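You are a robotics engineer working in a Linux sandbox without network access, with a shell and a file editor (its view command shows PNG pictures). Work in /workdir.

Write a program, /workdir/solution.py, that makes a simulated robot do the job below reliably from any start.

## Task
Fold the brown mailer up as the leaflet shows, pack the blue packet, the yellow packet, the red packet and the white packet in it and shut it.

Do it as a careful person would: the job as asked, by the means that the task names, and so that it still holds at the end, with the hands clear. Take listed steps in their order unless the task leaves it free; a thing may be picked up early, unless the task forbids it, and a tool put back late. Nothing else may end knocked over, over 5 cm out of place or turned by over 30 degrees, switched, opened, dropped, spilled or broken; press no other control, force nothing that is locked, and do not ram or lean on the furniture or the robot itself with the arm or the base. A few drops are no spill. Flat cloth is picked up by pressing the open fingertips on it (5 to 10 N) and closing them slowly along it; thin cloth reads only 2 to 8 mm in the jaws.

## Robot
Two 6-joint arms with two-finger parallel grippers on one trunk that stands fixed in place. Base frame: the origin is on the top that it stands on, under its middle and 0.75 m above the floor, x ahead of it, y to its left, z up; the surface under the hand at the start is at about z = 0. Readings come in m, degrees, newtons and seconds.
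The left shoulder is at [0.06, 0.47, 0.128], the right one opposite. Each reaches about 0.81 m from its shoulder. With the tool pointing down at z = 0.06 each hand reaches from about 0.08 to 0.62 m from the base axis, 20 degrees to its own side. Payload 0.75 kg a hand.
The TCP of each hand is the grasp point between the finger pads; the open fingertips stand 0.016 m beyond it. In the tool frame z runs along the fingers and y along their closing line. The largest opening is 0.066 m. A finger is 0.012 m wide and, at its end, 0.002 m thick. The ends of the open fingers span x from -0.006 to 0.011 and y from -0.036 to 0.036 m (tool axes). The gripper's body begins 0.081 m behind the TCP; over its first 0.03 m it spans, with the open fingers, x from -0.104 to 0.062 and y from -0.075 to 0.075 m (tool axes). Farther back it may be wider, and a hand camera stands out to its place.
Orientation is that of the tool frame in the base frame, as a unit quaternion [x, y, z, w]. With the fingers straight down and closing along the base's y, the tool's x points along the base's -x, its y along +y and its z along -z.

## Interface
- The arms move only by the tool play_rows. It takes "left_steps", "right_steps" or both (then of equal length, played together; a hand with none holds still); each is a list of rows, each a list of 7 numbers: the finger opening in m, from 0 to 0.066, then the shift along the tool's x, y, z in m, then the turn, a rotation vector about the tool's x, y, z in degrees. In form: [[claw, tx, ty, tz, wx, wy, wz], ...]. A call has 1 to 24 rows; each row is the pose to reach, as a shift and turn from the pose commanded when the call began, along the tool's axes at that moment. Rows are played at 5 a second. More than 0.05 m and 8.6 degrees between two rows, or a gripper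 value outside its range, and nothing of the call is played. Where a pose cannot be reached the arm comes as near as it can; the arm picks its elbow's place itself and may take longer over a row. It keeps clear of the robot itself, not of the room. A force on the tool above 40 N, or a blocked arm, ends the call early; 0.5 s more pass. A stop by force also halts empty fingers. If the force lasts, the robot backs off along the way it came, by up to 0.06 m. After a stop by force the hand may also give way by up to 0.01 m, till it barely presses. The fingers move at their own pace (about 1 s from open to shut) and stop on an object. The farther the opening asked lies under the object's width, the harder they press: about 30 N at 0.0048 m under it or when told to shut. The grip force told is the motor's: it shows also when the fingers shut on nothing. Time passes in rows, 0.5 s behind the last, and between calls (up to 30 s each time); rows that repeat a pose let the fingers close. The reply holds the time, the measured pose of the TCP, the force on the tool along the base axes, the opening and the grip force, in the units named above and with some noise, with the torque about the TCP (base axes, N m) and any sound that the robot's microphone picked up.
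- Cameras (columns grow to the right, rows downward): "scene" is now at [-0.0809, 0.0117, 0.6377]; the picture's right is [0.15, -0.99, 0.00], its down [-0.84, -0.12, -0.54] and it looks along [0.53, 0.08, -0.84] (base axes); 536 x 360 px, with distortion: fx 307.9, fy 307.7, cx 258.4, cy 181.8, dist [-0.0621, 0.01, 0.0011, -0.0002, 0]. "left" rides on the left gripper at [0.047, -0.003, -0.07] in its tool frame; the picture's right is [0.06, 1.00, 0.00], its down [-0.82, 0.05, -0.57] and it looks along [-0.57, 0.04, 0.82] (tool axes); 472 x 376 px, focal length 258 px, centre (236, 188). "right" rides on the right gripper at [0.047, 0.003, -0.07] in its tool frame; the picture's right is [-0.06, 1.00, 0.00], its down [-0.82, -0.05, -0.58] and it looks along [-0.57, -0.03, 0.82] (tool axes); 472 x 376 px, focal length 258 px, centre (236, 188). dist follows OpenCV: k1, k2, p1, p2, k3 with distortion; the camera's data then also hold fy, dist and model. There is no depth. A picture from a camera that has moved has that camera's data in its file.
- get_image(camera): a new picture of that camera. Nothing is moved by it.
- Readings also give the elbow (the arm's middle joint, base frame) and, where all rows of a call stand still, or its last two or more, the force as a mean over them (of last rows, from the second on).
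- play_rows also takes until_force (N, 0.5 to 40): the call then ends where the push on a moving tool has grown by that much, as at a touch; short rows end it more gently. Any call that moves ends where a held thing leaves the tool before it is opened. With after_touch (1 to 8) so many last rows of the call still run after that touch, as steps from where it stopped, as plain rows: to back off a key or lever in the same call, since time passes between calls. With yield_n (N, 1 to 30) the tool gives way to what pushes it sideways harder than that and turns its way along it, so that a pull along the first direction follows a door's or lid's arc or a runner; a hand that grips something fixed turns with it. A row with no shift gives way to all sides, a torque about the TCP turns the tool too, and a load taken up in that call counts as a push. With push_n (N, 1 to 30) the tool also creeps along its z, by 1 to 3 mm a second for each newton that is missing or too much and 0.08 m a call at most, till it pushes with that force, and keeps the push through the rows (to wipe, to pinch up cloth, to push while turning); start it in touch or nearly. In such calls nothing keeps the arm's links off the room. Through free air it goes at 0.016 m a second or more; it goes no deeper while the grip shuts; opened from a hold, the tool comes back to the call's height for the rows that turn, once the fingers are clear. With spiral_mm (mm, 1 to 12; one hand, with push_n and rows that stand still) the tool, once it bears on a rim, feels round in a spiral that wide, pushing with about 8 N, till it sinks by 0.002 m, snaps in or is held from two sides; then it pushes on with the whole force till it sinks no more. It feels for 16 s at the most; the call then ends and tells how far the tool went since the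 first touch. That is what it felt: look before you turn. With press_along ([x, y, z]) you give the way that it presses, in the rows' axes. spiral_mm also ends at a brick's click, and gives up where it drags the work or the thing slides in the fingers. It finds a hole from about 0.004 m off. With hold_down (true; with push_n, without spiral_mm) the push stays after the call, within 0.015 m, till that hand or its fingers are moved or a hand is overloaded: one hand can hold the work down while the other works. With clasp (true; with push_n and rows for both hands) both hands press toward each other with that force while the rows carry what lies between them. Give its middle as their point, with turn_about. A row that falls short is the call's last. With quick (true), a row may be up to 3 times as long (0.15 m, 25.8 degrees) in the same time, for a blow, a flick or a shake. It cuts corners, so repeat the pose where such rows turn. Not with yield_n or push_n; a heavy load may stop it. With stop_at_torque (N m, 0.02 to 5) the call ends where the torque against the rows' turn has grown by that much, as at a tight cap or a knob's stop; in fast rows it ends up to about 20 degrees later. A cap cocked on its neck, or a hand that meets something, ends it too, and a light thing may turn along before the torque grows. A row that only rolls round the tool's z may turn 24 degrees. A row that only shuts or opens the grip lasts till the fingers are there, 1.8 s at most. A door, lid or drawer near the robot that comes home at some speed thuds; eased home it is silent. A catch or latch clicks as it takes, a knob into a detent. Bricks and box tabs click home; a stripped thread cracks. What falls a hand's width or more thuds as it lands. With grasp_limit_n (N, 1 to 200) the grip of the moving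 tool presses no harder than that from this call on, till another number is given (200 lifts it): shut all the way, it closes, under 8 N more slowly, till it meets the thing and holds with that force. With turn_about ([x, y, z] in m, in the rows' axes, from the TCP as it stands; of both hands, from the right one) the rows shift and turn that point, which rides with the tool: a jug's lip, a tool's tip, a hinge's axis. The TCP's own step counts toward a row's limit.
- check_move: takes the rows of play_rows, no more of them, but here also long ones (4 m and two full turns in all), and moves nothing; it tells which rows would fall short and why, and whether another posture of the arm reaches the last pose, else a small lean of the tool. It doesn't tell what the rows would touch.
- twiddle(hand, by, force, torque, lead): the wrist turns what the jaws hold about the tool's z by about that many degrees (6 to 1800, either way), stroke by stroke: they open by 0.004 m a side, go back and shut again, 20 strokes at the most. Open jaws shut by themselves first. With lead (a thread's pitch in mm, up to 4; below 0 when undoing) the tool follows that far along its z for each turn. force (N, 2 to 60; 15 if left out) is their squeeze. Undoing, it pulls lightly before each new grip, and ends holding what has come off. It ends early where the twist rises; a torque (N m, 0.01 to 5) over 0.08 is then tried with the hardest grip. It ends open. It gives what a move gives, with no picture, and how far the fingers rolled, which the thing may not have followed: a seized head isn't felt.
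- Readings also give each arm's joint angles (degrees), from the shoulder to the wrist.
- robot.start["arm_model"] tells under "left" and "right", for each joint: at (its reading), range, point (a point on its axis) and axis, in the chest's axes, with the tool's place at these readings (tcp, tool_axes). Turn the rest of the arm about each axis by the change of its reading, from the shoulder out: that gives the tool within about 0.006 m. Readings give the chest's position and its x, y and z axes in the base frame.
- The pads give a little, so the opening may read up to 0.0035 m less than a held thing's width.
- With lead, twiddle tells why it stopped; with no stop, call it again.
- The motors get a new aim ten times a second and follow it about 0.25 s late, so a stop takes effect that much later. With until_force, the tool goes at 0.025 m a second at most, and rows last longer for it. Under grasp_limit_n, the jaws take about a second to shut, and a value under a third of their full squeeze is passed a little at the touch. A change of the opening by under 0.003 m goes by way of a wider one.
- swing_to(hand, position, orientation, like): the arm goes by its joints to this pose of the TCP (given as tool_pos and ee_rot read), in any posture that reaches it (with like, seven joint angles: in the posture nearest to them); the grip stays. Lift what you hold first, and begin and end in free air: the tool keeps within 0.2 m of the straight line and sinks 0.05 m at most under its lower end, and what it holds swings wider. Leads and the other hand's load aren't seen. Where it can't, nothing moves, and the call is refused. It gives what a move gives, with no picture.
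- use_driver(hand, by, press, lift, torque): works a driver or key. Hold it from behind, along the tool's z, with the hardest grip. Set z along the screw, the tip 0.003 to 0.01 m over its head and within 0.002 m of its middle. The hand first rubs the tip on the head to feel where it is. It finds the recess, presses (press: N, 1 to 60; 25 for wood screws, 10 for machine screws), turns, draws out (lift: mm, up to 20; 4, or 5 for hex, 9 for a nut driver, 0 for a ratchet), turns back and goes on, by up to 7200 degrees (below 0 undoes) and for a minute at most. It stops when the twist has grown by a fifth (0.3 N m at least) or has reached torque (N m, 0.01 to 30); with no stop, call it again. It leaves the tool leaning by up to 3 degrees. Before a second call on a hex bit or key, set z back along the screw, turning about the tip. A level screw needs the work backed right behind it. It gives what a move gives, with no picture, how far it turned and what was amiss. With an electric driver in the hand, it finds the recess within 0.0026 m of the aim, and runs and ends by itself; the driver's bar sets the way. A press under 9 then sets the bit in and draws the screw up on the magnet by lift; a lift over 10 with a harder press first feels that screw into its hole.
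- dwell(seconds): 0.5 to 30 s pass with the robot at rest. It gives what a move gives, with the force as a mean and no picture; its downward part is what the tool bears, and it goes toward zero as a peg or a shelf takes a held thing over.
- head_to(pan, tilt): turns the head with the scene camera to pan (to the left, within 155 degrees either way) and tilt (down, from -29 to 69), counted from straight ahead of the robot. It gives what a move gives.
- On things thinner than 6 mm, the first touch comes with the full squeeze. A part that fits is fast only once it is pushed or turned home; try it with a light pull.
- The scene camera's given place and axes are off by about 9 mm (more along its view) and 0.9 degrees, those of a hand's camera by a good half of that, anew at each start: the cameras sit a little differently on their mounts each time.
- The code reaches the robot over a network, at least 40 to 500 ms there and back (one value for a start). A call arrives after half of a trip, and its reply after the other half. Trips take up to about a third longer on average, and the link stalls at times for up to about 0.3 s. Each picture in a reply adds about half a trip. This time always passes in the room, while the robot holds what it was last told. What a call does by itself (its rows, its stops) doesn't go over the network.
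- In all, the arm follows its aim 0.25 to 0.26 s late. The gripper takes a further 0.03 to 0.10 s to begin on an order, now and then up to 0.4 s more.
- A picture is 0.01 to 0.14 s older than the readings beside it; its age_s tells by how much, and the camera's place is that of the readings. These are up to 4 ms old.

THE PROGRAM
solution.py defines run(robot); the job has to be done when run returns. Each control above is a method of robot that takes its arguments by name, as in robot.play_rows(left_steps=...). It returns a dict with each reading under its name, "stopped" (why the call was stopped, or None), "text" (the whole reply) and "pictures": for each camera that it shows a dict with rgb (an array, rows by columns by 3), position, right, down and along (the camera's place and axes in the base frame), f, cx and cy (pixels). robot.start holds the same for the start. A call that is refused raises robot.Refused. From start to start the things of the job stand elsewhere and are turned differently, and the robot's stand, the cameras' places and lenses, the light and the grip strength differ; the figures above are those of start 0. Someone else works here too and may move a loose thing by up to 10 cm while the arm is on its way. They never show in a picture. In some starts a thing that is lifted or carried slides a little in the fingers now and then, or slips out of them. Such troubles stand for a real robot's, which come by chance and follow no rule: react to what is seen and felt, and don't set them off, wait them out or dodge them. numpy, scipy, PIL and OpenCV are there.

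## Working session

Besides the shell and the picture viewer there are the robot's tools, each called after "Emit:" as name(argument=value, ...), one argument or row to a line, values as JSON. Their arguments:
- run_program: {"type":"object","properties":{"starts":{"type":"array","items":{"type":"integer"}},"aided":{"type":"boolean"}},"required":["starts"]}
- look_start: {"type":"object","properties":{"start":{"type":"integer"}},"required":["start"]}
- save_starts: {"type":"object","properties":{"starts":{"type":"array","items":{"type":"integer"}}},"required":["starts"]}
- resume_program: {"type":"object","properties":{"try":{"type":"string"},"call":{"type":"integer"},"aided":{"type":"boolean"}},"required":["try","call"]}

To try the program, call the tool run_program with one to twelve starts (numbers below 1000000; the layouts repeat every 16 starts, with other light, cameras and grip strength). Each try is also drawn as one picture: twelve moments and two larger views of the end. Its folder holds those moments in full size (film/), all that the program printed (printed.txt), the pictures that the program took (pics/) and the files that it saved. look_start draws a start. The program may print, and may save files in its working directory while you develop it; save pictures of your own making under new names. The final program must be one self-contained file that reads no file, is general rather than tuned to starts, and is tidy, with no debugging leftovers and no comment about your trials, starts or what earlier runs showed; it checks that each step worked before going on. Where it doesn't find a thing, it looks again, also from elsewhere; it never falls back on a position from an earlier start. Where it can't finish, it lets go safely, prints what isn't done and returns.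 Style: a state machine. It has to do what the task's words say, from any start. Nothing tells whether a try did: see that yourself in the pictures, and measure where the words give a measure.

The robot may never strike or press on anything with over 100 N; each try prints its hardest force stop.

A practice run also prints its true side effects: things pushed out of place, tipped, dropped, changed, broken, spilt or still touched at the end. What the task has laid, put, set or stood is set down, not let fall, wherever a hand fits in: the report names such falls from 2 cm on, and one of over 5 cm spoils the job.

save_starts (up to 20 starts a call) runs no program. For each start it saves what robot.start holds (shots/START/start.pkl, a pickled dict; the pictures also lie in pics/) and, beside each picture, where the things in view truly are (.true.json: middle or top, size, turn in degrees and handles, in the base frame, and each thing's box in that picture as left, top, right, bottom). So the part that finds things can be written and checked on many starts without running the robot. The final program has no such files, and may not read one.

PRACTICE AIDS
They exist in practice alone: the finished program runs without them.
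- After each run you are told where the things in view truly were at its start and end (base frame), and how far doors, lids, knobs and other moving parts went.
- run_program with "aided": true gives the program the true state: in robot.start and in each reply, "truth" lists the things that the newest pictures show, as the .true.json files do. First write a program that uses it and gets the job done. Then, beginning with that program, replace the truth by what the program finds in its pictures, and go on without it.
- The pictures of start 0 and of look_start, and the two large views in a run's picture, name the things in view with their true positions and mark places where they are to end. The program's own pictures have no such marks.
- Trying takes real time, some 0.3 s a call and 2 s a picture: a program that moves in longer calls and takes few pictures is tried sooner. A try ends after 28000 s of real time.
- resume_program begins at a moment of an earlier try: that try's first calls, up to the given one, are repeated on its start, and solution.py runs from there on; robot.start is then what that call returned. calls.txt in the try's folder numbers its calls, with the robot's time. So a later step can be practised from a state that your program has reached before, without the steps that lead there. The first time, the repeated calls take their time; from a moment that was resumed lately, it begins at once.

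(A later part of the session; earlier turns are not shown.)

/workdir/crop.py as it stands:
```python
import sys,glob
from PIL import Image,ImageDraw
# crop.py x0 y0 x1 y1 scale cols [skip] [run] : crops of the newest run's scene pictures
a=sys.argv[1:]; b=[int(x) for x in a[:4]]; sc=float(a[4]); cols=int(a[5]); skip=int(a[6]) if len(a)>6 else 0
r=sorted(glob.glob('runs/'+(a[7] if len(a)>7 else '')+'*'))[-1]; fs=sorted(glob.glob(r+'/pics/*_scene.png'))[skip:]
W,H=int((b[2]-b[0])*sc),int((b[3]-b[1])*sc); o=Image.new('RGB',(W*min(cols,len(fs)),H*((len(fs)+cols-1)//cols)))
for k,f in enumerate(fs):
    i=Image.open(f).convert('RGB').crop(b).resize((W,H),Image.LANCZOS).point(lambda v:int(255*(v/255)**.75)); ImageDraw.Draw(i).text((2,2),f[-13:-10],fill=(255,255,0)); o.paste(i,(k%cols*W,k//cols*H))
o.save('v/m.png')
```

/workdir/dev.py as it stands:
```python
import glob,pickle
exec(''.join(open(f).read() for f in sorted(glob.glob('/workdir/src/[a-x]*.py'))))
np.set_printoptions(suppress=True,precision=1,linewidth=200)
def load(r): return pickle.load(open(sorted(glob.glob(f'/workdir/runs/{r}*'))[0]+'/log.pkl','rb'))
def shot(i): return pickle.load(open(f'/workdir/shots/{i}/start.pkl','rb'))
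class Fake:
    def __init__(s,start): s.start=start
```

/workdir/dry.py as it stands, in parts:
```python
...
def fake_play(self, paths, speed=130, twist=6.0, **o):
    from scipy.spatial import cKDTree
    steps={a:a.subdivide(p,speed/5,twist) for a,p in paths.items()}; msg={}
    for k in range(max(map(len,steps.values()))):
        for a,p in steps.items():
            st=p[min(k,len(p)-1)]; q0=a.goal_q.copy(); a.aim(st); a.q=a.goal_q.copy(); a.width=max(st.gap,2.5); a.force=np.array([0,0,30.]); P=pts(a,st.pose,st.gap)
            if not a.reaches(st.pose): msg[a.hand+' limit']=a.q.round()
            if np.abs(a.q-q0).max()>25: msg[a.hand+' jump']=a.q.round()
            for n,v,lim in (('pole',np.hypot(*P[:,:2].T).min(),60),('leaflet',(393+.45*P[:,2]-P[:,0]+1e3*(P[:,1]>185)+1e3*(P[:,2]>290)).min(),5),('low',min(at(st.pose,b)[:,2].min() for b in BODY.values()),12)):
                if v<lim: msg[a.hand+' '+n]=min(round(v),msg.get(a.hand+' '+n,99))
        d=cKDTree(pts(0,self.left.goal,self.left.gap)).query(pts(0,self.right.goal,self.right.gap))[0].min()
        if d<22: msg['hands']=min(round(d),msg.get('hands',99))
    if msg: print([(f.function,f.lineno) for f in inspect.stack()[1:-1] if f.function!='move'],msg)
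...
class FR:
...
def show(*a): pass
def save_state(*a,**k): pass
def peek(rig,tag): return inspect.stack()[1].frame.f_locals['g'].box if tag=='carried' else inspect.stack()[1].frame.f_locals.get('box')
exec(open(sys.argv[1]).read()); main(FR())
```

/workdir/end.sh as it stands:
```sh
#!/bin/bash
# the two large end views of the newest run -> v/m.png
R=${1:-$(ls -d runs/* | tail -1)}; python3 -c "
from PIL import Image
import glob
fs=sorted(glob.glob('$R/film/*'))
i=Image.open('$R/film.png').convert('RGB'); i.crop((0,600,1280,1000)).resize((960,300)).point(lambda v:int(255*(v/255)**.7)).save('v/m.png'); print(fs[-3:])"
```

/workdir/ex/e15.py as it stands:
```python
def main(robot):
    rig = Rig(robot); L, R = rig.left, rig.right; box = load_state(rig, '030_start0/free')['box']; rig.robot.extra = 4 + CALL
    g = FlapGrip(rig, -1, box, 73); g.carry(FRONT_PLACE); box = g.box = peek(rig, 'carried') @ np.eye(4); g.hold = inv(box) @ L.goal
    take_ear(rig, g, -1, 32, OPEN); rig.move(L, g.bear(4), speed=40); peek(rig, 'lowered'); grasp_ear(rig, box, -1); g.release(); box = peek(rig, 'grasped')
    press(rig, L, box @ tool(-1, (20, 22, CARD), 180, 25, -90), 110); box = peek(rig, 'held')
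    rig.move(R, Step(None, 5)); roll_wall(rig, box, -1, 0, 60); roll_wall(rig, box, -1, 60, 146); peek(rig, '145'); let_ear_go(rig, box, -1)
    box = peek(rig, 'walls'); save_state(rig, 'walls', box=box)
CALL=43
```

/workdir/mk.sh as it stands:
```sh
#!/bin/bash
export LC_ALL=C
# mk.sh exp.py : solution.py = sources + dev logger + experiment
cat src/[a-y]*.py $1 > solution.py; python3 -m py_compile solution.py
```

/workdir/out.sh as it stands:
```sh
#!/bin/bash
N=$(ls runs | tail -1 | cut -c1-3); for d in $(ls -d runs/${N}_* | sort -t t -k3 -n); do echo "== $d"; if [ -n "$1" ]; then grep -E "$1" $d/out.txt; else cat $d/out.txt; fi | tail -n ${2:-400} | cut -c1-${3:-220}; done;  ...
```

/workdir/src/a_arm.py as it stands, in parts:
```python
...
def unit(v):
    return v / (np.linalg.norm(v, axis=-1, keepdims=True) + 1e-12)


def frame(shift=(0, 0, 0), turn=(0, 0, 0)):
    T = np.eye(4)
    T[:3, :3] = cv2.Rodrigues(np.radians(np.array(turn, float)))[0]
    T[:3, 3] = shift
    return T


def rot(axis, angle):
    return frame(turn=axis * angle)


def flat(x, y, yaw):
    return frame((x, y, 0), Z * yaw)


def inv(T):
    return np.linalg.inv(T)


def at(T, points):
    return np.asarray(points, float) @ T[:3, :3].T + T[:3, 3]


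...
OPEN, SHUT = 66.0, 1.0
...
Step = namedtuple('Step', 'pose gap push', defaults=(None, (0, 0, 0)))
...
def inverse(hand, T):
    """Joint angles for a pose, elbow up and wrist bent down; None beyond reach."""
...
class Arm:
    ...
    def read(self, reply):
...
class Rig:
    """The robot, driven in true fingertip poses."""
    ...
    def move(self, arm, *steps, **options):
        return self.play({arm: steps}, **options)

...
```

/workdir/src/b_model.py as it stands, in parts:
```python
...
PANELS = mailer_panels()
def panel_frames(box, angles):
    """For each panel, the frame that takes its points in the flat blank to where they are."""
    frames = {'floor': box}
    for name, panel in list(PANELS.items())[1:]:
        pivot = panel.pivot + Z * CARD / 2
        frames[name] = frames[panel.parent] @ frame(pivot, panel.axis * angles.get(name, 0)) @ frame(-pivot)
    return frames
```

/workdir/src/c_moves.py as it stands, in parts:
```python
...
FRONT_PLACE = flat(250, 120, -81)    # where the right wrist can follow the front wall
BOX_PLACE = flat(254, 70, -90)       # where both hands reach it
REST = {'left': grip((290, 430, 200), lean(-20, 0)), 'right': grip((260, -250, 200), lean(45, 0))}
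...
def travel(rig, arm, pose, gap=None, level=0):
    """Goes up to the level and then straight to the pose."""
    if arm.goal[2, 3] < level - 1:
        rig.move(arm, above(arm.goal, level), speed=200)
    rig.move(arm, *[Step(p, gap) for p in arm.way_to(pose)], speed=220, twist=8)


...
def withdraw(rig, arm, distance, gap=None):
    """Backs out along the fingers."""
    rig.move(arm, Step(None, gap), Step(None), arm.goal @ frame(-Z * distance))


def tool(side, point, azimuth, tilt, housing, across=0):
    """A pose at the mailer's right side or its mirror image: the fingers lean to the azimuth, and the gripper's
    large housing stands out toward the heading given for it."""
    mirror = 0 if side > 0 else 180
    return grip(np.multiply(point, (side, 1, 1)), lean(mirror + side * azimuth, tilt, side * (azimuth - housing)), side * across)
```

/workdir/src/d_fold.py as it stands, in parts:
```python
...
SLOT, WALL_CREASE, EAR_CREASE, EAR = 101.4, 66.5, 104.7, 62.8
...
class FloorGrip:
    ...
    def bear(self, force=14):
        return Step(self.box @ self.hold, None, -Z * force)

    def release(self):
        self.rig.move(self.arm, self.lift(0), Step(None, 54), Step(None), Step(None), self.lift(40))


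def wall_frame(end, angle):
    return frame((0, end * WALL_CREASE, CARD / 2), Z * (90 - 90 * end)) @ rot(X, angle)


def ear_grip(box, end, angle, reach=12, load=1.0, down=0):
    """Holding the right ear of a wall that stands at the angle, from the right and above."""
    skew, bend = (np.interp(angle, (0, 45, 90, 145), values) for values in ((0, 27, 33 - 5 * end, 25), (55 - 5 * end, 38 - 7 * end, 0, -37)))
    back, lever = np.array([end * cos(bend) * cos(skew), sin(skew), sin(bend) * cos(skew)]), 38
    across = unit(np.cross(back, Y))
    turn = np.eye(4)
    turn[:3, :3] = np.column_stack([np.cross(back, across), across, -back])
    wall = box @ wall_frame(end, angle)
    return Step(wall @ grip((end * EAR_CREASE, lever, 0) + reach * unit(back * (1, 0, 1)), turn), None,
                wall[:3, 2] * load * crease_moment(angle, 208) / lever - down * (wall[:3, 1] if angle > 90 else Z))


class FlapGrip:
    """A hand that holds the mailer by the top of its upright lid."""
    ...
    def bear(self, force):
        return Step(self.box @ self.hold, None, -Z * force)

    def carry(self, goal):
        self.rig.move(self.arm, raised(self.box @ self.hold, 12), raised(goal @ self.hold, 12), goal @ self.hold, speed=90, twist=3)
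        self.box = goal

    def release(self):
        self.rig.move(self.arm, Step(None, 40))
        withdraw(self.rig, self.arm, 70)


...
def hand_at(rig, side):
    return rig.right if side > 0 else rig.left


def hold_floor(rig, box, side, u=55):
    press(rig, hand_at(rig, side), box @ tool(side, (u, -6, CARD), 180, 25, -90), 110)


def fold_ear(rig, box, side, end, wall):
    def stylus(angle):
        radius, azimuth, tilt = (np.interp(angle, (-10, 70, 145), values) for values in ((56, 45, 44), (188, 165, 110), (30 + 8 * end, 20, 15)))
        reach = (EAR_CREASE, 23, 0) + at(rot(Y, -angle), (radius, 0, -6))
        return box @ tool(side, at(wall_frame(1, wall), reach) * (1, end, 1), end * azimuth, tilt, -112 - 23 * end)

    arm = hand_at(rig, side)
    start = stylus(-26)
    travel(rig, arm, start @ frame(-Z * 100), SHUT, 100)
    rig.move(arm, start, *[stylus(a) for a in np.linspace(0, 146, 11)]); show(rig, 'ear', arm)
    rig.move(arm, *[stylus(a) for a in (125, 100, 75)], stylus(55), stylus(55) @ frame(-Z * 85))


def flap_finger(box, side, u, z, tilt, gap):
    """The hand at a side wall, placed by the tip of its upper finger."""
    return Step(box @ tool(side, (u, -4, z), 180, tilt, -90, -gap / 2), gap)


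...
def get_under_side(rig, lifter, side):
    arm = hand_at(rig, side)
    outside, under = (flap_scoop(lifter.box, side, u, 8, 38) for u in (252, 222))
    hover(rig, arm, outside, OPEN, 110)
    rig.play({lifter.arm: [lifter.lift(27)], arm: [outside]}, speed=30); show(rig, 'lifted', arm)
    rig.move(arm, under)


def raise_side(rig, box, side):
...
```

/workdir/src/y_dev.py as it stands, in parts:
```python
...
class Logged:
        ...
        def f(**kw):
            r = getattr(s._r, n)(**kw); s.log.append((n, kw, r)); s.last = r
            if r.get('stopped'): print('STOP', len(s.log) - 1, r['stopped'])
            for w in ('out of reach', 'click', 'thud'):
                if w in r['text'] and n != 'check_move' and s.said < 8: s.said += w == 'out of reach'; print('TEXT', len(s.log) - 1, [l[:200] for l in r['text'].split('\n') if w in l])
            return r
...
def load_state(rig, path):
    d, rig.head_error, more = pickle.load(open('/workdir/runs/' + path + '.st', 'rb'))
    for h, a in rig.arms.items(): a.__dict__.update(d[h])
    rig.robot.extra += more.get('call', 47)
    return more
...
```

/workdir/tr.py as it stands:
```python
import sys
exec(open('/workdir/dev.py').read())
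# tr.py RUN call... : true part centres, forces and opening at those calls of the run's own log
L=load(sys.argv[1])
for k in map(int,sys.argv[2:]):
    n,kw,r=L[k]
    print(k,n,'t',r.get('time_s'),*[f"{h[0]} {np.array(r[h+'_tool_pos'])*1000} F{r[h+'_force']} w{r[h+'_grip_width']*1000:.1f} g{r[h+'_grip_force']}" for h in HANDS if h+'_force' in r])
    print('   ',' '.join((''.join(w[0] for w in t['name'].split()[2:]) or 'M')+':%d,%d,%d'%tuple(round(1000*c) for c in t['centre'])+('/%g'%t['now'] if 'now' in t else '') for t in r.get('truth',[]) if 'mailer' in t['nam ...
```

Emit:
resume_program(
  try="030_start0",
  call=43,
  aided=true,
)

```text
start 0: the program ran to its end; ended at 138 s after 29 calls; force stops 0; side effects: sample box is still touched; sample box right front ear is still touched; picture: runs/042_start0/film.png
truly, at the start (base frame, m): brown mailer middle [0.141, 0.218, 0.002], turned -96.0 degrees; blue packet middle [0.536, 0.188, 0.008], turned -158.0 degrees; brown mailer inside top [0.145, 0.217, 0.003], turned -96.0 degrees; yellow packet middle [0.277, -0.032, 0.008], turned -87.0 degrees; red packet middle [0.482, 0.345, 0.008], turned 49.0 degrees; white packet middle [0.112, -0.126, 0.008], turned -33.0 degrees; leaflet middle [0.494, -0.56, 0.133], turned -90.0 degrees; large grey hook middle [0.301, -0.376, 0.005], turned -10.0 degrees; brown mailer left back ear middle [0.251, 0.342, 0.002], turned to 0.0 degrees (shut 90.0, open 0.0); brown mailer left lid wing middle [0.348, 0.319, 0.002], turned to 0.0 degrees (shut 90.0, open 0.0); brown mailer left wall top middle [0.158, 0.392, 0.002], turned to 0.0 degrees (shut 90.0, open 0.0); brown mailer left outer wall middle [0.155, 0.357, 0.002], turned to 0.0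 degrees (shut 90.0, open 0.0); brown mailer left inner wall middle [0.162, 0.426, 0.002], turned to 0.0 degrees (shut 90.0, open 0.0); white neck cover middle [0.275, -0.26, 0.007], turned -78.0 degrees; brown mailer back wall middle [0.239, 0.208, 0.002], turned to -0.0 degrees (shut 90.0, open 0.0); brown mailer lid middle [0.335, 0.199, 0.002], turned to -0.0 degrees (shut 90.0, open 0.0)
truly, at the end (base frame, m): brown mailer middle [0.247, 0.131, 0.002], turned -81.0 degrees; brown mailer inside top [0.251, 0.131, 0.003], turned -81.0 degrees; red packet middle [0.482, 0.345, 0.008], turned 49.0 degrees; white packet middle [0.196, -0.307, 0.016], turned 180.0 degrees; brown mailer right front ear middle [0.207, -0.012, 0.031], turned to -1.2 degrees (shut 90.0, open 0.0); brown mailer back wall middle [0.323, 0.143, 0.031], turned to 70.5 degrees (shut 90.0, open 0.0); brown mailer right outer wall middle [0.269, -0.007, 0.002], turned to 0.1 degrees (shut 90.0, open 0.0); brown mailer front wall middle [0.187, 0.121, 0.032], turned to 99.9 degrees (shut 90.0, open 0.0); brown mailer right wall top middle [0.275, -0.042, 0.002], turned to 0.2 degrees (shut 90.0, open 0.0); brown mailer right inner wall middle [0.28, -0.076, 0.002], turned to 0.0 degrees (shut 90.0, open 0.0); brown mailer left outer wall middle [0.225, 0.269, 0.002], turned to 0.4 degrees (shut 90.0, open 0.0); brown mailer left back ear middle [0.303, 0.276, 0.03], turned to -1.3 degrees (shut 90.0, open 0.0); brown mailer left front ear middle [0.166, 0.254, 0.031], turned to 0.7 degrees (shut 90.0, open 0.0); brown mailer right back ear middle [0.344, 0.01, 0.03], turned to -0.1 degrees (shut 90.0, open 0.0); brown mailer lid middle [0.354, 0.148, 0.122], turned to 0.8 degrees (shut 90.0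, open 0.0); brown mailer left wall top middle [0.22, 0.304, 0.002], turned to 0.3 degrees (shut 90.0, open 0.0)
truly, parts that move: brown mailer left back ear turns from 90 (shut) to 0 (open) degrees: 0 at the start, -1.3 to 0 on the way, -1.3 at the end; brown mailer left lid wing turns from 90 (shut) to 0 (open) degrees: 0 at the start, 0 to 0.7 on the way, 0.7 at the end; brown mailer left wall top turns from 90 (shut) to 0 (open) degrees: 0 at the start, 0 to 0.4 on the way, 0.3 at the end; brown mailer left outer wall turns from 90 (shut) to 0 (open) degrees: 0 at the start, 0 to 0.4 on the way, 0.4 at the end; brown mailer left inner wall turns from 90 (shut) to 0 (open) degrees: 0 at the start, 0 to 0.2 on the way, 0.2 at the end; brown mailer back wall turns from 90 (shut) to 0 (open) degrees: -0 at the start, -0 to 139 on the way, 70.5 at the end; brown mailer lid turns from 90 (shut) to 0 (open) degrees: -0 at the start, -0.2 to 0.8 on the way, 0.8 at the end; brown mailer right back ear turns from 90 (shut) to 0 (open) degrees: 18.1 at the start, -35.2 to 30.3 on the way, -0.1 at the end
```

```bash
cd /workdir && ./out.sh
```

```text
== runs/042_start0
3 flap l e[ 2.4  0.3 -2.5] F[0.8 0.4 3.4] w1.9 M118,194,2/-68/0 bw=72.4 lbe=-1.3 llw=0.7
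5 carried M250,121,3/-80/1 bw=71.4 lbe=-1.3 llw=0.7
8 lifted r e[ 0.4 -0.5 -1.2] F[2.2 1.6 5.3] w65.9 M253,122,22/-80/6 fw=1 llw=0.7 rfe=1.1
11 lowered M252,124,9/-81/6 fw=1 llw=0.7 rfe=6.7
12 grasp r e[0.5 1.9 5.8] F[ -3.8 -15.6  13.8] w1.9 M249,127,2/-82/0 bw=71.8 l=0.8 llw=0.7 rfe=59.3 tf=0.6
15 grasped M248,129,2/-81/0 bw=70.7 l=0.8 llw=0.7 rfe=59.1 tf=0.6
22 held M247,130,2/-81/0 bw=70.6 l=0.8 lbe=-1.3 lfe=0.8 rfe=59.2
24 roll r e[-3.6 -6.9 -8.4] F[ -4.6 -11.7   6.3] w7.4 M247,131,2/-81/0 bw=70.5 fw=34.8 l=0.8 lbe=-1.3 lfe=0.8 rfe=43.9
STOP 25 stopped in row 16 (right hand): the held thing left the tool; the commanded pose is now the measured one
EXC Trouble('stopped in row 16 (right hand): the held thing left the tool; the commanded pose is now the measured one') [('main', 929), ('roll_wall', 749), ('move', 261), ('play', 282)]
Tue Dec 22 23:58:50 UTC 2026
```

```bash
cd /workdir && sed -i "s/rig.move(R, Step(None, 5)); roll_wall/rig.move(R, Step(None, 14), Step(None), ear_grip(box, -1, 0).pose, Step(None, 0), Step(None), Step(None), speed=60); show(rig, 'regrasp', R); roll_wall/" ex/e15.py && ./mk.sh ex/e15.py
```

```text
(no output)
```

Emit:
resume_program(
  try="030_start0",
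  call=43,
  aided=true,
)

```text
start 0: the program ran to its end; ended at 148 s after 34 calls; force stops 0; side effects: sample box is still touched; picture: runs/043_start0/film.png
truly, at the start (base frame, m): brown mailer middle [0.141, 0.218, 0.002], turned -96.0 degrees; blue packet middle [0.536, 0.188, 0.008], turned -158.0 degrees; brown mailer inside top [0.145, 0.217, 0.003], turned -96.0 degrees; yellow packet middle [0.277, -0.032, 0.008], turned -87.0 degrees; red packet middle [0.482, 0.345, 0.008], turned 49.0 degrees; white packet middle [0.112, -0.126, 0.008], turned -33.0 degrees; leaflet middle [0.494, -0.56, 0.133], turned -90.0 degrees; large grey hook middle [0.301, -0.376, 0.005], turned -10.0 degrees; brown mailer left back ear middle [0.251, 0.342, 0.002], turned to 0.0 degrees (shut 90.0, open 0.0); brown mailer left lid wing middle [0.348, 0.319, 0.002], turned to 0.0 degrees (shut 90.0, open 0.0); brown mailer left wall top middle [0.158, 0.392, 0.002], turned to 0.0 degrees (shut 90.0, open 0.0); brown mailer left outer wall middle [0.155, 0.357, 0.002], turned to 0.0 degrees (shut 90.0, open 0.0); brown mailer left inner wall middle [0.162, 0.426, 0.002], turned to 0.0 degrees (shut 90.0, open 0.0); white neck cover middle [0.275, -0.26, 0.007], turned -78.0 degrees; brown mailer back wall middle [0.239, 0.208, 0.002], turned to -0.0 degrees (shut 90.0, open 0.0); brown mailer lid middle [0.335, 0.199, 0.002], turned to -0.0 degrees (shut 90.0, open 0.0)
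truly, at the end (base frame, m): brown mailer middle [0.249, 0.13, 0.002], turned -81.0 degrees; brown mailer inside top [0.253, 0.131, 0.003], turned -81.0 degrees; yellow packet middle [0.385, -0.276, 0.008], turned -88.0 degrees; red packet middle [0.482, 0.345, 0.008], turned 49.0 degrees; white packet middle [0.196, -0.307, 0.016], turned 180.0 degrees; brown mailer back wall middle [0.325, 0.142, 0.031], turned to 70.8 degrees (shut 90.0, open 0.0); brown mailer right front ear middle [0.198, -0.014, 0.031], turned to 2.0 degrees (shut 90.0, open 0.0); brown mailer front wall middle [0.177, 0.119, 0.032], turned to 77.3 degrees (shut 90.0, open 0.0); brown mailer left outer wall middle [0.228, 0.269, 0.002], turned to 0.0 degrees (shut 90.0, open 0.0); brown mailer right wall top middle [0.276, -0.042, 0.002], turned to 0.2 degrees (shut 90.0, open 0.0); brown mailer right inner wall middle [0.281, -0.076, 0.002], turned to 0.0 degrees (shut 90.0, open 0.0); brown mailer left back ear middle [0.305, 0.275, 0.03], turned to -1.3 degrees (shut 90.0, open 0.0); brown mailer right outer wall middle [0.271, -0.008, 0.002], turned to 0.4 degrees (shut 90.0, open 0.0); brown mailer left front ear middle [0.151, 0.251, 0.03], turned to -10.4 degrees (shut 90.0, open 0.0); brown mailer lid middle [0.356, 0.147, 0.123], turned to 0.6 degrees (shut 90.0, open 0.0); brown mailer left wall top middle [0.223, 0.303, 0.002], turned to 0.3 degrees (shut 90.0, open 0.0)
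truly, parts that move: brown mailer left back ear turns from 90 (shut) to 0 (open) degrees: 0 at the start, -1.3 to 0 on the way, -1.3 at the end; brown mailer left lid wing turns from 90 (shut) to 0 (open) degrees: 0 at the start, 0 to 0.7 on the way, 0.7 at the end; brown mailer left wall top turns from 90 (shut) to 0 (open) degrees: 0 at the start, 0 to 0.3 on the way, 0.3 at the end; brown mailer left outer wall turns from 90 (shut) to 0 (open) degrees: 0 at the start, 0 to 0.4 on the way, 0 at the end; brown mailer left inner wall turns from 90 (shut) to 0 (open) degrees: 0 at the start, 0 to 0.2 on the way, 0.2 at the end; brown mailer back wall turns from 90 (shut) to 0 (open) degrees: -0 at the start, -0 to 72.5 on the way, 70.8 at the end; brown mailer lid turns from 90 (shut) to 0 (open) degrees: -0 at the start, -0.2 to 0.6 on the way, 0.6 at the end; brown mailer left front ear turns from 90 (shut) to 0 (open) degrees: 0.8 at the start, -27.9 to 0.8 on the way, -10.4 at the end
```

```bash
cd /workdir && ./out.sh "" 9
```

```text
== runs/043_start0
15 grasped M249,129,2/-82/0 bw=71 l=0.6 llw=0.7 rfe=59.5
22 held M249,130,2/-81/0 bw=70.9 l=0.6 lbe=-1.3 lfe=0.8 rfe=59.6
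23 regrasp r e[ 1.6 -2.7 -0.9] F[ -3.9 -14.1   4.7] w1.9 M249,130,2/-81/0 bw=70.9 l=0.6 lbe=-1.3 lfe=0.8 rfe=60.7
24 roll r e[ 0.  -3.6 -4.9] F[-3.1 -8.9  5.5] w2.2 M249,130,2/-81/0 bw=70.9 fw=56.1 l=0.6 lbe=-1.3 lfe=0.8 rfe=34.1
26 roll r e[-3.7 -4.5 -4.9] F[-13.7 -21.2  15.7] w1.9 M249,130,2/-81/0 bw=70.9 fw=147.1 l=0.6 lbe=-1.3 lfe=-27.9 rfe=-35.8
27 145 M249,130,2/-81/0 bw=70.9 fw=147.2 l=0.6 lbe=-1.3 lfe=-27.9 rfe=-35.8
28 roll r e[ 1.3 -2.  -5.5] F[-4.7 -7.1  2.4] w1.9 M249,130,2/-81/0 bw=70.8 fw=77.4 l=0.6 lbe=-1.3 lfe=-10.4 rfe=14.5
30 walls M249,130,2/-81/0 bw=70.8 fw=77.3 l=0.6 lbe=-1.3 lfe=-10.4 rfe=2
STATE walls call 77
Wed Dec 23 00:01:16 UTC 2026
```

```bash
cd /workdir && grep -E " (178|125|roll) " runs/029_start0/out.txt | cut -c1-150 | tail -5; python3 - <<'E'
s=open('src/d_fold.py').read()
s=s.replace("(0, 45, 90, 145), values) for values in ((0, 27, 33 - 5 * end, 25), (55 - 5 * end, 38 - 7 * end, 0, -37))","(0, 45, 90, 145, 180), values) for values in ((0, 27, 33 - 5 * end, 25, 5), (55 - 5 * end, 38 - 7 * end, 0, -37, -50))")
open('src/d_fold.py','w').write(s)
E
sed -i "s/(20, 22, CARD), 180, 25, -90)/(20, 35, CARD), 180, 12, -90)/; s/peek(rig, '145');/roll_wall(rig, box, -1, 146, 160); roll_wall(rig, box, -1, 160, 175); peek(rig, '175');/" ex/e15.py; python3 dry.py ex/e15.py; ./mk.sh ex/e15.py
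```

```text
24 roll r e[ 5.8 -3.7  0.8] F[ 9.1  4.4 -5.8] w2.2 M124,194,2/-70/0 bw=56.1 rbe=18.1
25 roll r e[ 5.5 -4.  -0. ] F[ -6.5 -18.1   6.4] w2.2 M124,194,2/-70/0 bw=40.9 rbe=29.8
33 roll r e[-0.5 -2.8  2.2] F[ 6.4 -3.4  5.2] w1.9 M123,195,2/-69/0 bw=124.7 rbe=-21.9
34 125 M123,195,2/-69/0 bw=124.8 lfe=0.9 rbe=-22.1
```

Emit:
resume_program(
  try="030_start0",
  call=43,
  aided=true,
)

```text
start 0: the program ran to its end; ended at 144 s after 33 calls; force stops 1, the hardest at 40 N; side effects: sample box is still touched; sample box right front ear is still touched; picture: runs/044_start0/film.png
truly, at the start (base frame, m): brown mailer middle [0.141, 0.218, 0.002], turned -96.0 degrees; blue packet middle [0.536, 0.188, 0.008], turned -158.0 degrees; brown mailer inside top [0.145, 0.217, 0.003], turned -96.0 degrees; yellow packet middle [0.277, -0.032, 0.008], turned -87.0 degrees; red packet middle [0.482, 0.345, 0.008], turned 49.0 degrees; white packet middle [0.112, -0.126, 0.008], turned -33.0 degrees; leaflet middle [0.494, -0.56, 0.133], turned -90.0 degrees; large grey hook middle [0.301, -0.376, 0.005], turned -10.0 degrees; brown mailer left back ear middle [0.251, 0.342, 0.002], turned to 0.0 degrees (shut 90.0, open 0.0); brown mailer left lid wing middle [0.348, 0.319, 0.002], turned to 0.0 degrees (shut 90.0, open 0.0); brown mailer left wall top middle [0.158, 0.392, 0.002], turned to 0.0 degrees (shut 90.0, open 0.0); brown mailer left outer wall middle [0.155, 0.357, 0.002], turned to 0.0 degrees (shut 90.0, open 0.0); brown mailer left inner wall middle [0.162, 0.426, 0.002], turned to 0.0 degrees (shut 90.0, open 0.0); white neck cover middle [0.275, -0.26, 0.007], turned -78.0 degrees; brown mailer back wall middle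 [0.239, 0.208, 0.002], turned to -0.0 degrees (shut 90.0, open 0.0); brown mailer lid middle [0.335, 0.199, 0.002], turned to -0.0 degrees (shut 90.0, open 0.0)
truly, at the end (base frame, m): brown mailer middle [0.25, 0.13, 0.002], turned -81.0 degrees; brown mailer inside top [0.254, 0.131, 0.003], turned -81.0 degrees; yellow packet middle [0.385, -0.276, 0.008], turned -88.0 degrees; red packet middle [0.482, 0.345, 0.008], turned 49.0 degrees; white packet middle [0.196, -0.307, 0.016], turned 180.0 degrees; brown mailer right front ear middle [0.222, -0.002, 0.034], turned to -45.3 degrees (shut 90.0, open 0.0); brown mailer right outer wall middle [0.273, -0.008, 0.002], turned to 0.3 degrees (shut 90.0, open 0.0); brown mailer back wall middle [0.327, 0.143, 0.031], turned to 68.6 degrees (shut 90.0, open 0.0); brown mailer right wall top middle [0.279, -0.042, 0.002], turned to 0.2 degrees (shut 90.0, open 0.0); brown mailer front wall middle [0.212, 0.124, 0.016], turned to 152.4 degrees (shut 90.0, open 0.0); brown mailer right inner wall middle [0.285, -0.076, 0.002], turned to 0.0 degrees (shut 90.0, open 0.0); brown mailer right back ear middle [0.349, 0.01, 0.03], turned to -0.2 degrees (shut 90.0, open 0.0); brown mailer left outer wall middle [0.227, 0.268, 0.002], turned to 0.0 degrees (shut 90.0, open 0.0); brown mailer left back ear middle [0.305, 0.276, 0.029], turned to -1.3 degrees (shut 90.0, open 0.0); brown mailer left front ear middle [0.18, 0.244, 0.036], turned to -51.6 degrees (shut 90.0, open 0.0); brown mailer lid middle [0.361, 0.149, 0.121], turned to 0.8 degrees (shut 90.0, open 0.0)
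truly, parts that move: brown mailer left back ear turns from 90 (shut) to 0 (open) degrees: 0 at the start, -1.3 to 0 on the way, -1.3 at the end; brown mailer left lid wing turns from 90 (shut) to 0 (open) degrees: 0 at the start, 0 to 0.7 on the way, 0.7 at the end; brown mailer left wall top turns from 90 (shut) to 0 (open) degrees: 0 at the start, 0 to 0.4 on the way, 0.4 at the end; brown mailer left outer wall turns from 90 (shut) to 0 (open) degrees: 0 at the start, 0 to 0.7 on the way, 0 at the end; brown mailer left inner wall turns from 90 (shut) to 0 (open) degrees: 0 at the start, 0 to 0.2 on the way, 0.2 at the end; brown mailer back wall turns from 90 (shut) to 0 (open) degrees: -0 at the start, -0 to 72.5 on the way, 68.6 at the end; brown mailer lid turns from 90 (shut) to 0 (open) degrees: -0 at the start, -0.2 to 1 on the way, 0.8 at the end; brown mailer left front ear turns from 90 (shut) to 0 (open) degrees: 0.8 at the start, -51.8 to 0.8 on the way, -51.6 at the end
```

```bash
cd /workdir && ./out.sh "" 9
```

```text
== runs/044_start0
12 grasp r e[0.7 1.3 5.6] F[ -4.7 -18.4  14.3] w1.9 M250,127,2/-82/0 bw=71.8 l=1 llw=0.7 rfe=59.9
15 grasped M249,129,2/-82/0 bw=71 l=0.9 llw=0.7 rfe=59.6
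23 held M248,130,2/-81/0 bw=70.9 l=0.9 lbe=-1.3 llw=0.7 rfe=59.7
24 regrasp r e[ 2.  -2.6 -1.8] F[ -3.8 -13.6   3.8] w1.9 M248,130,2/-81/0 bw=70.9 l=0.9 lbe=-1.3 llw=0.7 rfe=60.6
25 roll r e[-0.2 -3.2 -5. ] F[-1.8 -7.7  4.8] w2.2 M248,130,2/-81/0 bw=70.4 fw=56 l=0.9 lbe=-1.3 lfe=0.8 low=0.7 rfe=33.7
27 roll r e[-0.4 -4.7 -4.5] F[-11.7 -19.8  13.1] w1.9 M250,130,2/-81/0 bw=68.6 fw=146.1 l=0.8 lbe=-1.3 lfe=-25.6 rfe=-36.7
28 roll r e[-3.9 -4.6  0.2] F[-14.8 -28.7  22.4] w2.2 M250,130,2/-81/0 bw=68.6 fw=152.6 l=0.8 lbe=-1.3 lfe=-49.4 rfe=-43.4
STOP 29 stopped in row 4 (right hand): the force on the tool passed its limit at 40 N (the readings are from after the stop); the commanded pose is now the measured one
EXC Trouble('stopped in row 4 (right hand): the force on the tool passed its limit at 40 N (the readings are from after the stop); the commanded pose is now the measured one') [('main', 929), ('roll_wall', 749), ('move',
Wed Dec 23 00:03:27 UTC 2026
```

```bash
cd /workdir
cat > ex/e14.py <<'E'
def leave(rig, box, side):
    a = hand_at(rig, side); withdraw(rig, a, 130); rig.move(a, box @ tool(side, (200, 0, 140), 180, 10, -100))
def main(robot):
    rig = Rig(robot); L, R = rig.left, rig.right; box = load_state(rig, '043_start0/walls')['box']; withdraw(rig, L, 30)
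    for side in (1, -1):
        hold_floor(rig, box, -side)
        for end in (-1, 1): fold_ear(rig, box, side, end, 70 if end > 0 else 76)
        leave(rig, box, -side); box = peek(rig, 'ears')
    save_state(rig, 'ears', box=box)
    g = FlapGrip(rig, -1, box, 67); g.carry(BOX_PLACE); peek(rig, 'carried'); get_under_side(rig, g, 1); rig.move(L, g.bear(3), speed=40); g.release(); box = peek(rig, 'under')
    hold_floor(rig, box, -1); box = peek(rig, 'held'); raise_side(rig, box, 1); leave(rig, box, -1)
    box = peek(rig, 'raised'); save_state(rig, 'raised', box=box)
E
sed -i "s/if tag=='carried'/if tag in('carried','under')/" dry.py; python3 dry.py ex/e14.py; ./mk.sh ex/e14.py
```

```text
[('travel', 615), ('fold_ear', 774), ('main', 7)] {'right leaflet': -7}
[('fold_ear', 775), ('main', 7)] {'right leaflet': -24, 'hands': 19}
[('fold_ear', 775), ('main', 7)] {'hands': 19}
[('carry', 722), ('main', 10)] {'left leaflet': -2}
[('get_under_side', 792), ('main', 10)] {'left leaflet': -1}
[('main', 10)] {'left leaflet': -2}
[('release', 726), ('main', 10)] {'left leaflet': -2}
[('withdraw', 636), ('release', 727), ('main', 10)] {'left leaflet': -2}
```

Emit:
resume_program(
  try="043_start0",
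  call=77,
  aided=true,
)

```text
start 0: the program ran to its end; ended at 174 s after 18 calls; force stops 1, the hardest at 46 N; side effects: sample box is still touched; sample box right dust is still touched; picture: runs/045_start0/film.png
truly, at the start (base frame, m): brown mailer middle [0.141, 0.218, 0.002], turned -96.0 degrees; blue packet middle [0.536, 0.188, 0.008], turned -158.0 degrees; brown mailer inside top [0.145, 0.217, 0.003], turned -96.0 degrees; yellow packet middle [0.277, -0.032, 0.008], turned -87.0 degrees; red packet middle [0.482, 0.345, 0.008], turned 49.0 degrees; white packet middle [0.112, -0.126, 0.008], turned -33.0 degrees; leaflet middle [0.494, -0.56, 0.133], turned -90.0 degrees; large grey hook middle [0.301, -0.376, 0.005], turned -10.0 degrees; brown mailer left back ear middle [0.251, 0.342, 0.002], turned to 0.0 degrees (shut 90.0, open 0.0); brown mailer left lid wing middle [0.348, 0.319, 0.002], turned to 0.0 degrees (shut 90.0, open 0.0); brown mailer left wall top middle [0.158, 0.392, 0.002], turned to 0.0 degrees (shut 90.0, open 0.0); brown mailer left outer wall middle [0.155, 0.357, 0.002], turned to 0.0 degrees (shut 90.0, open 0.0); brown mailer left inner wall middle [0.162, 0.426, 0.002], turned to 0.0 degrees (shut 90.0, open 0.0); white neck cover middle [0.275, -0.26, 0.007], turned -78.0 degrees; brown mailer back wall middle [0.239, 0.208, 0.002], turned to -0.0 degrees (shut 90.0, open 0.0); brown mailer lid middle [0.335, 0.199, 0.002], turned to -0.0 degrees (shut 90.0, open 0.0)
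truly, at the end (base frame, m): brown mailer middle [0.242, 0.156, 0.004], turned -82.0 degrees; blue packet middle [0.536, 0.188, 0.008], turned -158.0 degrees; brown mailer inside top [0.246, 0.157, 0.005], turned -82.0 degrees; yellow packet middle [0.385, -0.276, 0.008], turned -88.0 degrees; red packet middle [0.482, 0.345, 0.008], turned 49.0 degrees; white packet middle [0.196, -0.307, 0.016], turned 180.0 degrees; brown mailer right back ear middle [0.322, 0.032, 0.037], turned to 3.1 degrees (shut 90.0, open 0.0); brown mailer front wall middle [0.166, 0.146, 0.034], turned to 71.9 degrees (shut 90.0, open 0.0); brown mailer back wall middle [0.304, 0.166, 0.035], turned to 96.0 degrees (shut 90.0, open 0.0); brown mailer left outer wall middle [0.222, 0.295, 0.001], turned to 1.4 degrees (shut 90.0, open 0.0); brown mailer right outer wall middle [0.262, 0.017, 0.007], turned to 0.0 degrees (shut 90.0, open 0.0); brown mailer right wall top middle [0.267, -0.017, 0.008], turned to 1.0 degrees (shut 90.0, open 0.0); brown mailer right inner wall middle [0.272, -0.051, 0.009], turned to 0.0 degrees (shut 90.0, open 0.0); brown mailer lid middle [0.292, 0.166, 0.131], turned to 2.0 degrees (shut 90.0, open 0.0); brown mailer left wall top middle [0.217, 0.329, 0.002], turned to 0.2 degrees (shut 90.0, open 0.0); brown mailer right front ear middle [0.21, 0.038, 0.044], turned to 74.2 degrees (shut 90.0, open 0.0)
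truly, parts that move: brown mailer left back ear turns from 90 (shut) to 0 (open) degrees: 0 at the start, -1.3 to 0 on the way, -1.3 at the end; brown mailer left lid wing turns from 90 (shut) to 0 (open) degrees: 0 at the start, 0 to 0.7 on the way, 0.6 at the end; brown mailer left wall top turns from 90 (shut) to 0 (open) degrees: 0 at the start, 0 to 0.2 on the way, 0.2 at the end; brown mailer left outer wall turns from 90 (shut) to 0 (open) degrees: 0 at the start, 0 to 1.4 on the way, 1.4 at the end; brown mailer left inner wall turns from 90 (shut) to 0 (open) degrees: 0 at the start, 0 to 0.2 on the way, 0.1 at the end; brown mailer back wall turns from 90 (shut) to 0 (open) degrees: -0 at the start, -0 to 96.8 on the way, 96 at the end; brown mailer lid turns from 90 (shut) to 0 (open) degrees: -0 at the start, -0.2 to 2 on the way, 2 at the end; brown mailer left front ear turns from 90 (shut) to 0 (open) degrees: 0.8 at the start, -25.7 to 0.9 on the way, -8.3 at the end
```

```bash
cd /workdir && ./out.sh; python3 crop.py 150 50 460 310 1.1 3 2
```

```text
== runs/045_start0
11 ear r e[ 2.5 -0.  -0.6] F[ -7.3 -18.8  -0.1] w0.0 M252,133,2/-81/0 bw=70 fw=71.1 lbe=-1.2 lfe=-9.5 rfe=146.7
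STOP 14 stopped in row 15 (left hand): the force on the tool passed its limit at 46 N (the readings are from after the stop); the commanded pose is now the measured one
EXC Trouble('stopped in row 15 (left hand): the force on the tool passed its limit at 46 N (the readings are from after the stop); the commanded pose is now the measured one') [('main', 930), ('fold_ear', 775), ('move', 
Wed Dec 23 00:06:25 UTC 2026Traceback (most recent call last):
    fh = fp.fileno()
         ^^^^^^^^^
AttributeError: '_idat' object has no attribute 'fileno'

During handling of the above exception, another exception occurred:

Traceback (most recent call last):
  File "/workdir/crop.py", line 9, in <module>
    o.save('v/m.png')
    ~~~~~~^^^^^^^^^^^
ValueError: cannot write empty image
```

```bash
cd /workdir && sed -i 's/^W,H=/fs or sys.exit("none")\nW,H=/' crop.py; ./end.sh; python3 tr.py 045 12 13 14
```

```text
['runs/045_start0/film/09_158s.png', 'runs/045_start0/film/10_168s.png', 'runs/045_start0/film/11_174s.png']
12 play_rows t 167.7 l [224.4 196.1  14.3] F[-0.3, 4.0, 23.1] w0.0 g23.4 r [238.8 -32.5 134.1] F[0.2, 1.0, -6.3] w0.0 g23.6
    M:252,133,2 low:231,271,2/0 fw:175,121,31/70.3 lfe:151,253,28/-9.5 rfe:220,14,40/74.5 lwt:225,306,2/0.2 bw:328,144,31/70 lbe:308,278,30/-1.2 rwt:278,-40,2/0.2 row:273,-6,2/0.5 riw:283,-74,2/0 liw:220,339,2/0.1
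13 play_rows t 170.1 l [224.4 196.   14.3] F[0.4, 3.1, 22.7] w0.0 g23.3 r [396.  -61.2 111.9] F[-9.9, -8.1, -1.0] w0.0 g23.0
    M:252,133,2 low:231,271,2/0 fw:175,121,31/70.3 rlw:379,30,124/0.2 lfe:151,253,28/-9.5 lwt:225,306,2/0.2 bw:328,144,31/70 rbe:348,11,30/-0.2 lbe:308,278,30/-1.2 liw:220,339,2/0.1 riw:283,-74,2/0
14 play_rows t 173.6 l [225.5 196.4  16.7] F[-1.8, 1.0, 2.8] w0.0 g0.1 r [344.2  33.1  58.8] F[-2.4, -6.8, -3.4] w0.0 g23.0
    M:243,153,3 rbe:323,29,34/3.1 fw:168,143,33/71.9 bw:305,163,34/96.8 rlw:328,72,136/-96.8 low:223,292,2/0.5 row:263,15,5/-0 rwt:269,-20,5/1 lfe:145,275,29/-8.3 lbe:287,296,31/-1.3 riw:273,-54,6/0 l:292,162,130/1.7
```

View /workdir/v/m.png

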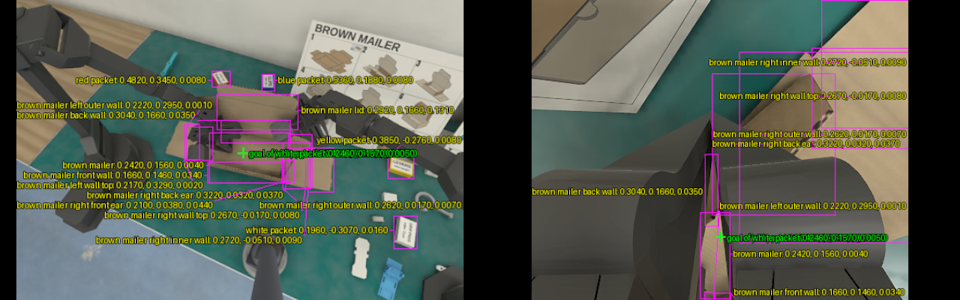

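```bash
cd /workdir && cat > opt.py <<'E'
# offline optimiser of hand poses: margin(hand,T,gap,box,angles,touch) -> dict of clearances; search(fn,bounds)
exec(open('/workdir/plan.py').read())
from scipy.optimize import differential_evolution
from scipy.spatial import cKDTree
import functools
def shell(x,y,z,d=13):
    P=np.array(list(itertools.product(*[np.linspace(*a,max(2,int(abs(a[1]-a[0])/d)+1)) for a in (x,y,z)])))
    return P[((P==P.min(0))|(P==P.max(0))).any(1)]
BP=np.vstack([shell((-22,25),(-75,75),(-97,-112)),shell((-35,12),(-28,28),(-112,-215),18),shell((30,62),(-10,10),(-78,-100)),shell((-104,-50),(-22,22),(-105,-145),15)])
@functools.lru_cache(None)
def FP(gap): return np.array([(x,s*(gap/2+t*w),-z) for z in (0,8,16,26,36,46,56,66,78,90) for a,b,w in [[np.interp(z,[0,16,30,45,60,75,90],v) for v in ([-2,-8,-11,-15,-18,-17,-15],[8,14,17,21,24,22,20],[2,6,10,15,20,25,25])]] for x in (a,(a+b)/2,b) for s in(-1,1) for t in (0,1)])
def planes(o):
    o=np.array(cv2.convexHull(np.float32(o))[:,0],float); e=np.roll(o,-1,0)-o; n=unit(e[:,::-1]*[1,-1]); n*=np.sign(((o-o.mean(0))*n).sum(1))[:,None]; return n,(n*o).sum(1)
PL={n:planes(p.outline) for n,p in PANELS.items()}
def pname(n): return n if isinstance(n,str) else n[0]+' RL'[n[1]]
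class Scene:
    def __init__(s,box,angles): s.box=box; s.I={n:inv(F) for n,F in panel_frames(box,angles).items()}
def margin(hand,T,gap,sc,touch=(),other=None):
    q=inverse(hand,T)
    if q is None: return {'reach':-50}
    F=at(T,FP(round(gap))); B=at(T,BP); P=np.vstack([F,B]); k=len(F)
    m={'q5':(172-abs(q[5]))*1.2,'q4':min(q[4]-8,124-q[4]),'q3':(140-abs(q[3]))/2,'q2':(q[2]-45)/2,'table':B[:,2].min(),'pole':np.hypot(*P[:,:2].T).min()-45,'leaflet':(400+.45*P[:,2]-P[:,0]+np.maximum(P[:,1]-185,0)*3).min()+8}
    for n,I in sc.I.items():
        l=at(I,P); N,c=PL[n]; d=np.hypot(np.maximum((l[:,:2]@N.T-c).max(1),0),np.maximum(np.abs(l[:,2]-1.5)-1.5,0))
        b=d[k:]; m['body:'+pname(n)]=b.min()-(b<5).sum()*.5
        if n not in touch: f=d[:k]; m['finger:'+pname(n)]=(f.min()-(f<4).sum()*.5)*1.5
    if other is not None: m['hands']=other.query(P)[0].min()-6
    return m
def tree(T,gap): return cKDTree(at(T,np.vstack([FP(round(gap)),BP])))
def low(ms):
    o={}
    for m in ms:
        for k,v in m.items(): o[k]=min(v,o.get(k,1e9))
    return o
def brief(ms,n=5): return {k:round(v) for k,v in sorted(low(ms).items(),key=lambda a:a[1])[:n]}
def search(fn,bounds,iters=25,seed=0,extra=lambda p:0):
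    def cost(p): v=np.array([x for m in fn(p) for x in m.values()]); return 3*np.log(np.exp(-np.clip(v,-60,60)/3).sum())+extra(p)
    r=differential_evolution(cost,bounds,maxiter=iters,popsize=7,seed=seed,polish=False,tol=0); print(np.round(r.x).astype(int).tolist(),brief(fn(r.x)),flush=True); return r.x
E
cat > o1.py <<'E'
exec(open('/workdir/opt.py').read())
import sys; end=int(sys.argv[1]); wall=71
for box in (flat(254,70,-90),flat(225,70,-90)):
    A=(-22,5,30,55,80,110,142)
    SC={(s,a):Scene(box,{'front':wall,'back':wall,('front ear',s):max(a,0) if end<0 else 72,('back ear',s):max(a,0) if end>0 else 0}) for s in (1,-1) for a in A}
    H={s:tree(box@tool(-s,(55,-6,3),180,25,-90),1) for s in (1,-1)}
    def fn(p):
        o=[]
        for a in A:
            radius,az,tilt,hs=(np.interp(a,(-10,70,145),v) for v in ((54,45,44),p[:3],p[3:6],p[6:9]))
            pt=at(wall_frame(1,wall),(EAR_CREASE,23,0)+at(rot(Y,-a),(radius,0,-6)))*(1,end,1)
            for s,h in ((1,'right'),(-1,'left')): o.append(margin(h,box@tool(s,pt,az,tilt,hs),1,SC[s,a],[('front ear' if end<0 else 'back ear',s)],H[s]))
        return o
    search(fn,[(100,260)]*3+[(5,45)]*3+[(20,330)]*3,30,extra=lambda p:np.abs(np.diff(p[6:])).sum()*.03)
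E
(python3 o1.py 1 > v/a.txt & python3 o1.py -1 > v/b.txt; wait); cat v/a.txt v/b.txt
```

```text
[178, 135, 129, 44, 14, 25, 211, 216, 237] {'q4': 15, 'q5': 18, 'body:wingL': 18, 'body:wingR': 18, 'q2': 25}
[119, 113, 114, 25, 15, 21, 264, 261, 264] {'q4': 13, 'finger:wingL': 18, 'finger:wingR': 18, 'body:wingL': 18, 'body:wingR': 18}
[222, 207, 199, 14, 31, 40, 149, 160, 158] {'q4': 28, 'finger:outerR': 30, 'finger:outerL': 30, 'q2': 32, 'body:wingR': 32}
[231, 198, 211, 22, 21, 33, 155, 152, 154] {'q2': 29, 'finger:outerR': 30, 'finger:outerL': 30, 'finger:topR': 32, 'finger:topL': 32}
```

```bash
cd /workdir && sed -i "s/for box in (flat(254,70,-90),flat(225,70,-90)):/for box in (flat(240,70,-90),):/; s/else 'back ear',s)\],H\[s\]/else 'back ear',s)]*(a>0),H[s]/; s/A=(-22,5,30/A=(-30,5,18,30/" o1.py; (python3 o1.py 1 > v/a.txt & python3 o1.py -1 > v/b.txt; wait); cat v/a.txt v/b.txt
```

```text
[191, 179, 141, 45, 38, 18, 212, 229, 218] {'finger:back earL': 12, 'finger:back earR': 12, 'leaflet': 13, 'body:wingR': 14, 'body:wingL': 14}
[102, 102, 177, 29, 15, 18, 80, 73, 85] {'q4': 26, 'q2': 27, 'pole': 28, 'finger:front earR': 29, 'finger:front earL': 29}
```

```bash
cd /workdir && python3 - <<'E'
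s=open('src/d_fold.py').read()
a=s.index('def fold_ear'); b=s.index('def flap_finger')
s=s[:a]+'''EAR_SWEEP = {1: ((188, 172, 135), (44, 30, 20), (212, 222, 222)), -1: ((105, 115, 170), (25, 15, 18), (85, 85, 85))}


def fold_ear(rig, box, side, end, wall):
    def stylus(angle):
        radius, *turn = (np.interp(angle, (-10, 70, 145), values) for values in ((54, 45, 44), *EAR_SWEEP[end]))
        reach = (EAR_CREASE, 23, 0) + at(rot(Y, -angle), (radius, 0, -6))
        return box @ tool(side, at(wall_frame(1, wall), reach) * (1, end, 1), *turn)

    arm = hand_at(rig, side)
    start = stylus(-30)
    travel(rig, arm, start @ frame(-Z * 100), SHUT, 100)
    rig.move(arm, start, *[stylus(a) for a in np.linspace(0, 146, 11)]); show(rig, 'ear', arm)
    rig.move(arm, *[stylus(a) for a in (125, 100, 75)], stylus(55), stylus(55) @ frame(-Z * 85))


'''+s[b:]
open('src/d_fold.py','w').write(s)
s=open('src/c_moves.py').read().replace("BOX_PLACE = flat(254, 70, -90)","BOX_PLACE = flat(240, 70, -90)"); open('src/c_moves.py','w').write(s)
E
cat >> src/y_dev.py <<'E'
def leave(rig, box, side):
    a = hand_at(rig, side); withdraw(rig, a, 130); rig.move(a, box @ tool(side, (200, 0, 140), 180, 10, -100))
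E
cat > ex/e14.py <<'E'
def main(robot):
    rig = Rig(robot); L, R = rig.left, rig.right; box = load_state(rig, '043_start0/walls')['box']; leave(rig, box, -1); travel(rig, R, BOX_PLACE @ tool(1, (260, 0, 140), 180, 10, 180), None, 140)
    g = FlapGrip(rig, -1, box, 71); g.carry(BOX_PLACE); g.release(); box = peek(rig, 'carried')
    for side in (1, -1):
        hold_floor(rig, box, -side)
        for end in (-1, 1): fold_ear(rig, box, side, end, 70 if end > 0 else 76)
        leave(rig, box, -side); box = peek(rig, 'ears')
    save_state(rig, 'ears', box=box)
    g = FlapGrip(rig, -1, box, 67); get_under_side(rig, g, 1); rig.move(L, g.bear(3), speed=40); g.release(); box = peek(rig, 'under')
    hold_floor(rig, box, -1); box = peek(rig, 'held'); raise_side(rig, box, 1); leave(rig, box, -1)
    box = peek(rig, 'raised'); save_state(rig, 'raised', box=box)
E
python3 - <<'E'
s=open('/workdir/dry.py').read()
s=s.replace("exec(open('/workdir/plan.py').read())","exec(open('/workdir/opt.py').read()); ANG={}")
s=s.replace("            if np.abs(a.q-q0)","""            b=[f.frame.f_locals['box'] for f in inspect.stack(0) if f.function=='main'][0]
            if ANG:
                for n,v in margin(a.hand,st.pose,st.gap,Scene(b,ANG)).items():
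                    if v<6 and (n[:4]=='body' or n[:6]=='finger' and n[7:10] in ('lid','win','fla')): msg[a.hand[0]+' '+n]=min(round(v),msg.get(a.hand[0]+' '+n,99))
            if np.abs(a.q-q0)""").replace("main(FR())","ANG.update(eval(sys.argv[2]) if len(sys.argv)>2 else {}); main(FR())")
open('/workdir/dry.py','w').write(s)
E
python3 dry.py ex/e14.py "dict(back=70,front=74)"; ./mk.sh ex/e14.py
```

```text
[('__init__', 710), ('main', 3)] {'l finger:flap': -26}
[('carry', 722), ('main', 3)] {'l finger:flap': -3}
[('release', 726), ('main', 3)] {'l finger:flap': -19}
[('withdraw', 636), ('release', 727), ('main', 3)] {'l finger:flap': -11}
[('travel', 615), ('fold_ear', 777), ('main', 6)] {'right pole': 43}
[('fold_ear', 778), ('main', 6)] {'right pole': 50}
[('fold_ear', 778), ('main', 6)] {'right leaflet': 3}
[('__init__', 710), ('main', 9)] {'l finger:flap': -14}
[('get_under_side', 795), ('main', 9)] {'l finger:flap': -6}
[('main', 9)] {'l finger:flap': -4}
[('release', 726), ('main', 9)] {'l finger:flap': -13}
[('travel', 615), ('hover', 620), ('press', 626), ('hold_floor', 763), ('main', 10)] {'l finger:flap': -8}
```

```bash
cd /workdir && python3 - <<'E'
s=open('src/d_fold.py').read()
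s=s.replace('''        self.rig.move(self.arm, Step(None, 40))
        withdraw(self.rig, self.arm, 70)
''','''        clear = self.box @ self.hold @ frame(-Z * 55)
        self.rig.move(self.arm, Step(None, 40), Step(None), clear, frame(-90 * self.box[:3, 1]) @ clear)
''')
open('src/d_fold.py','w').write(s)
E
./mk.sh ex/e14.py
```

```text
(no output)
```

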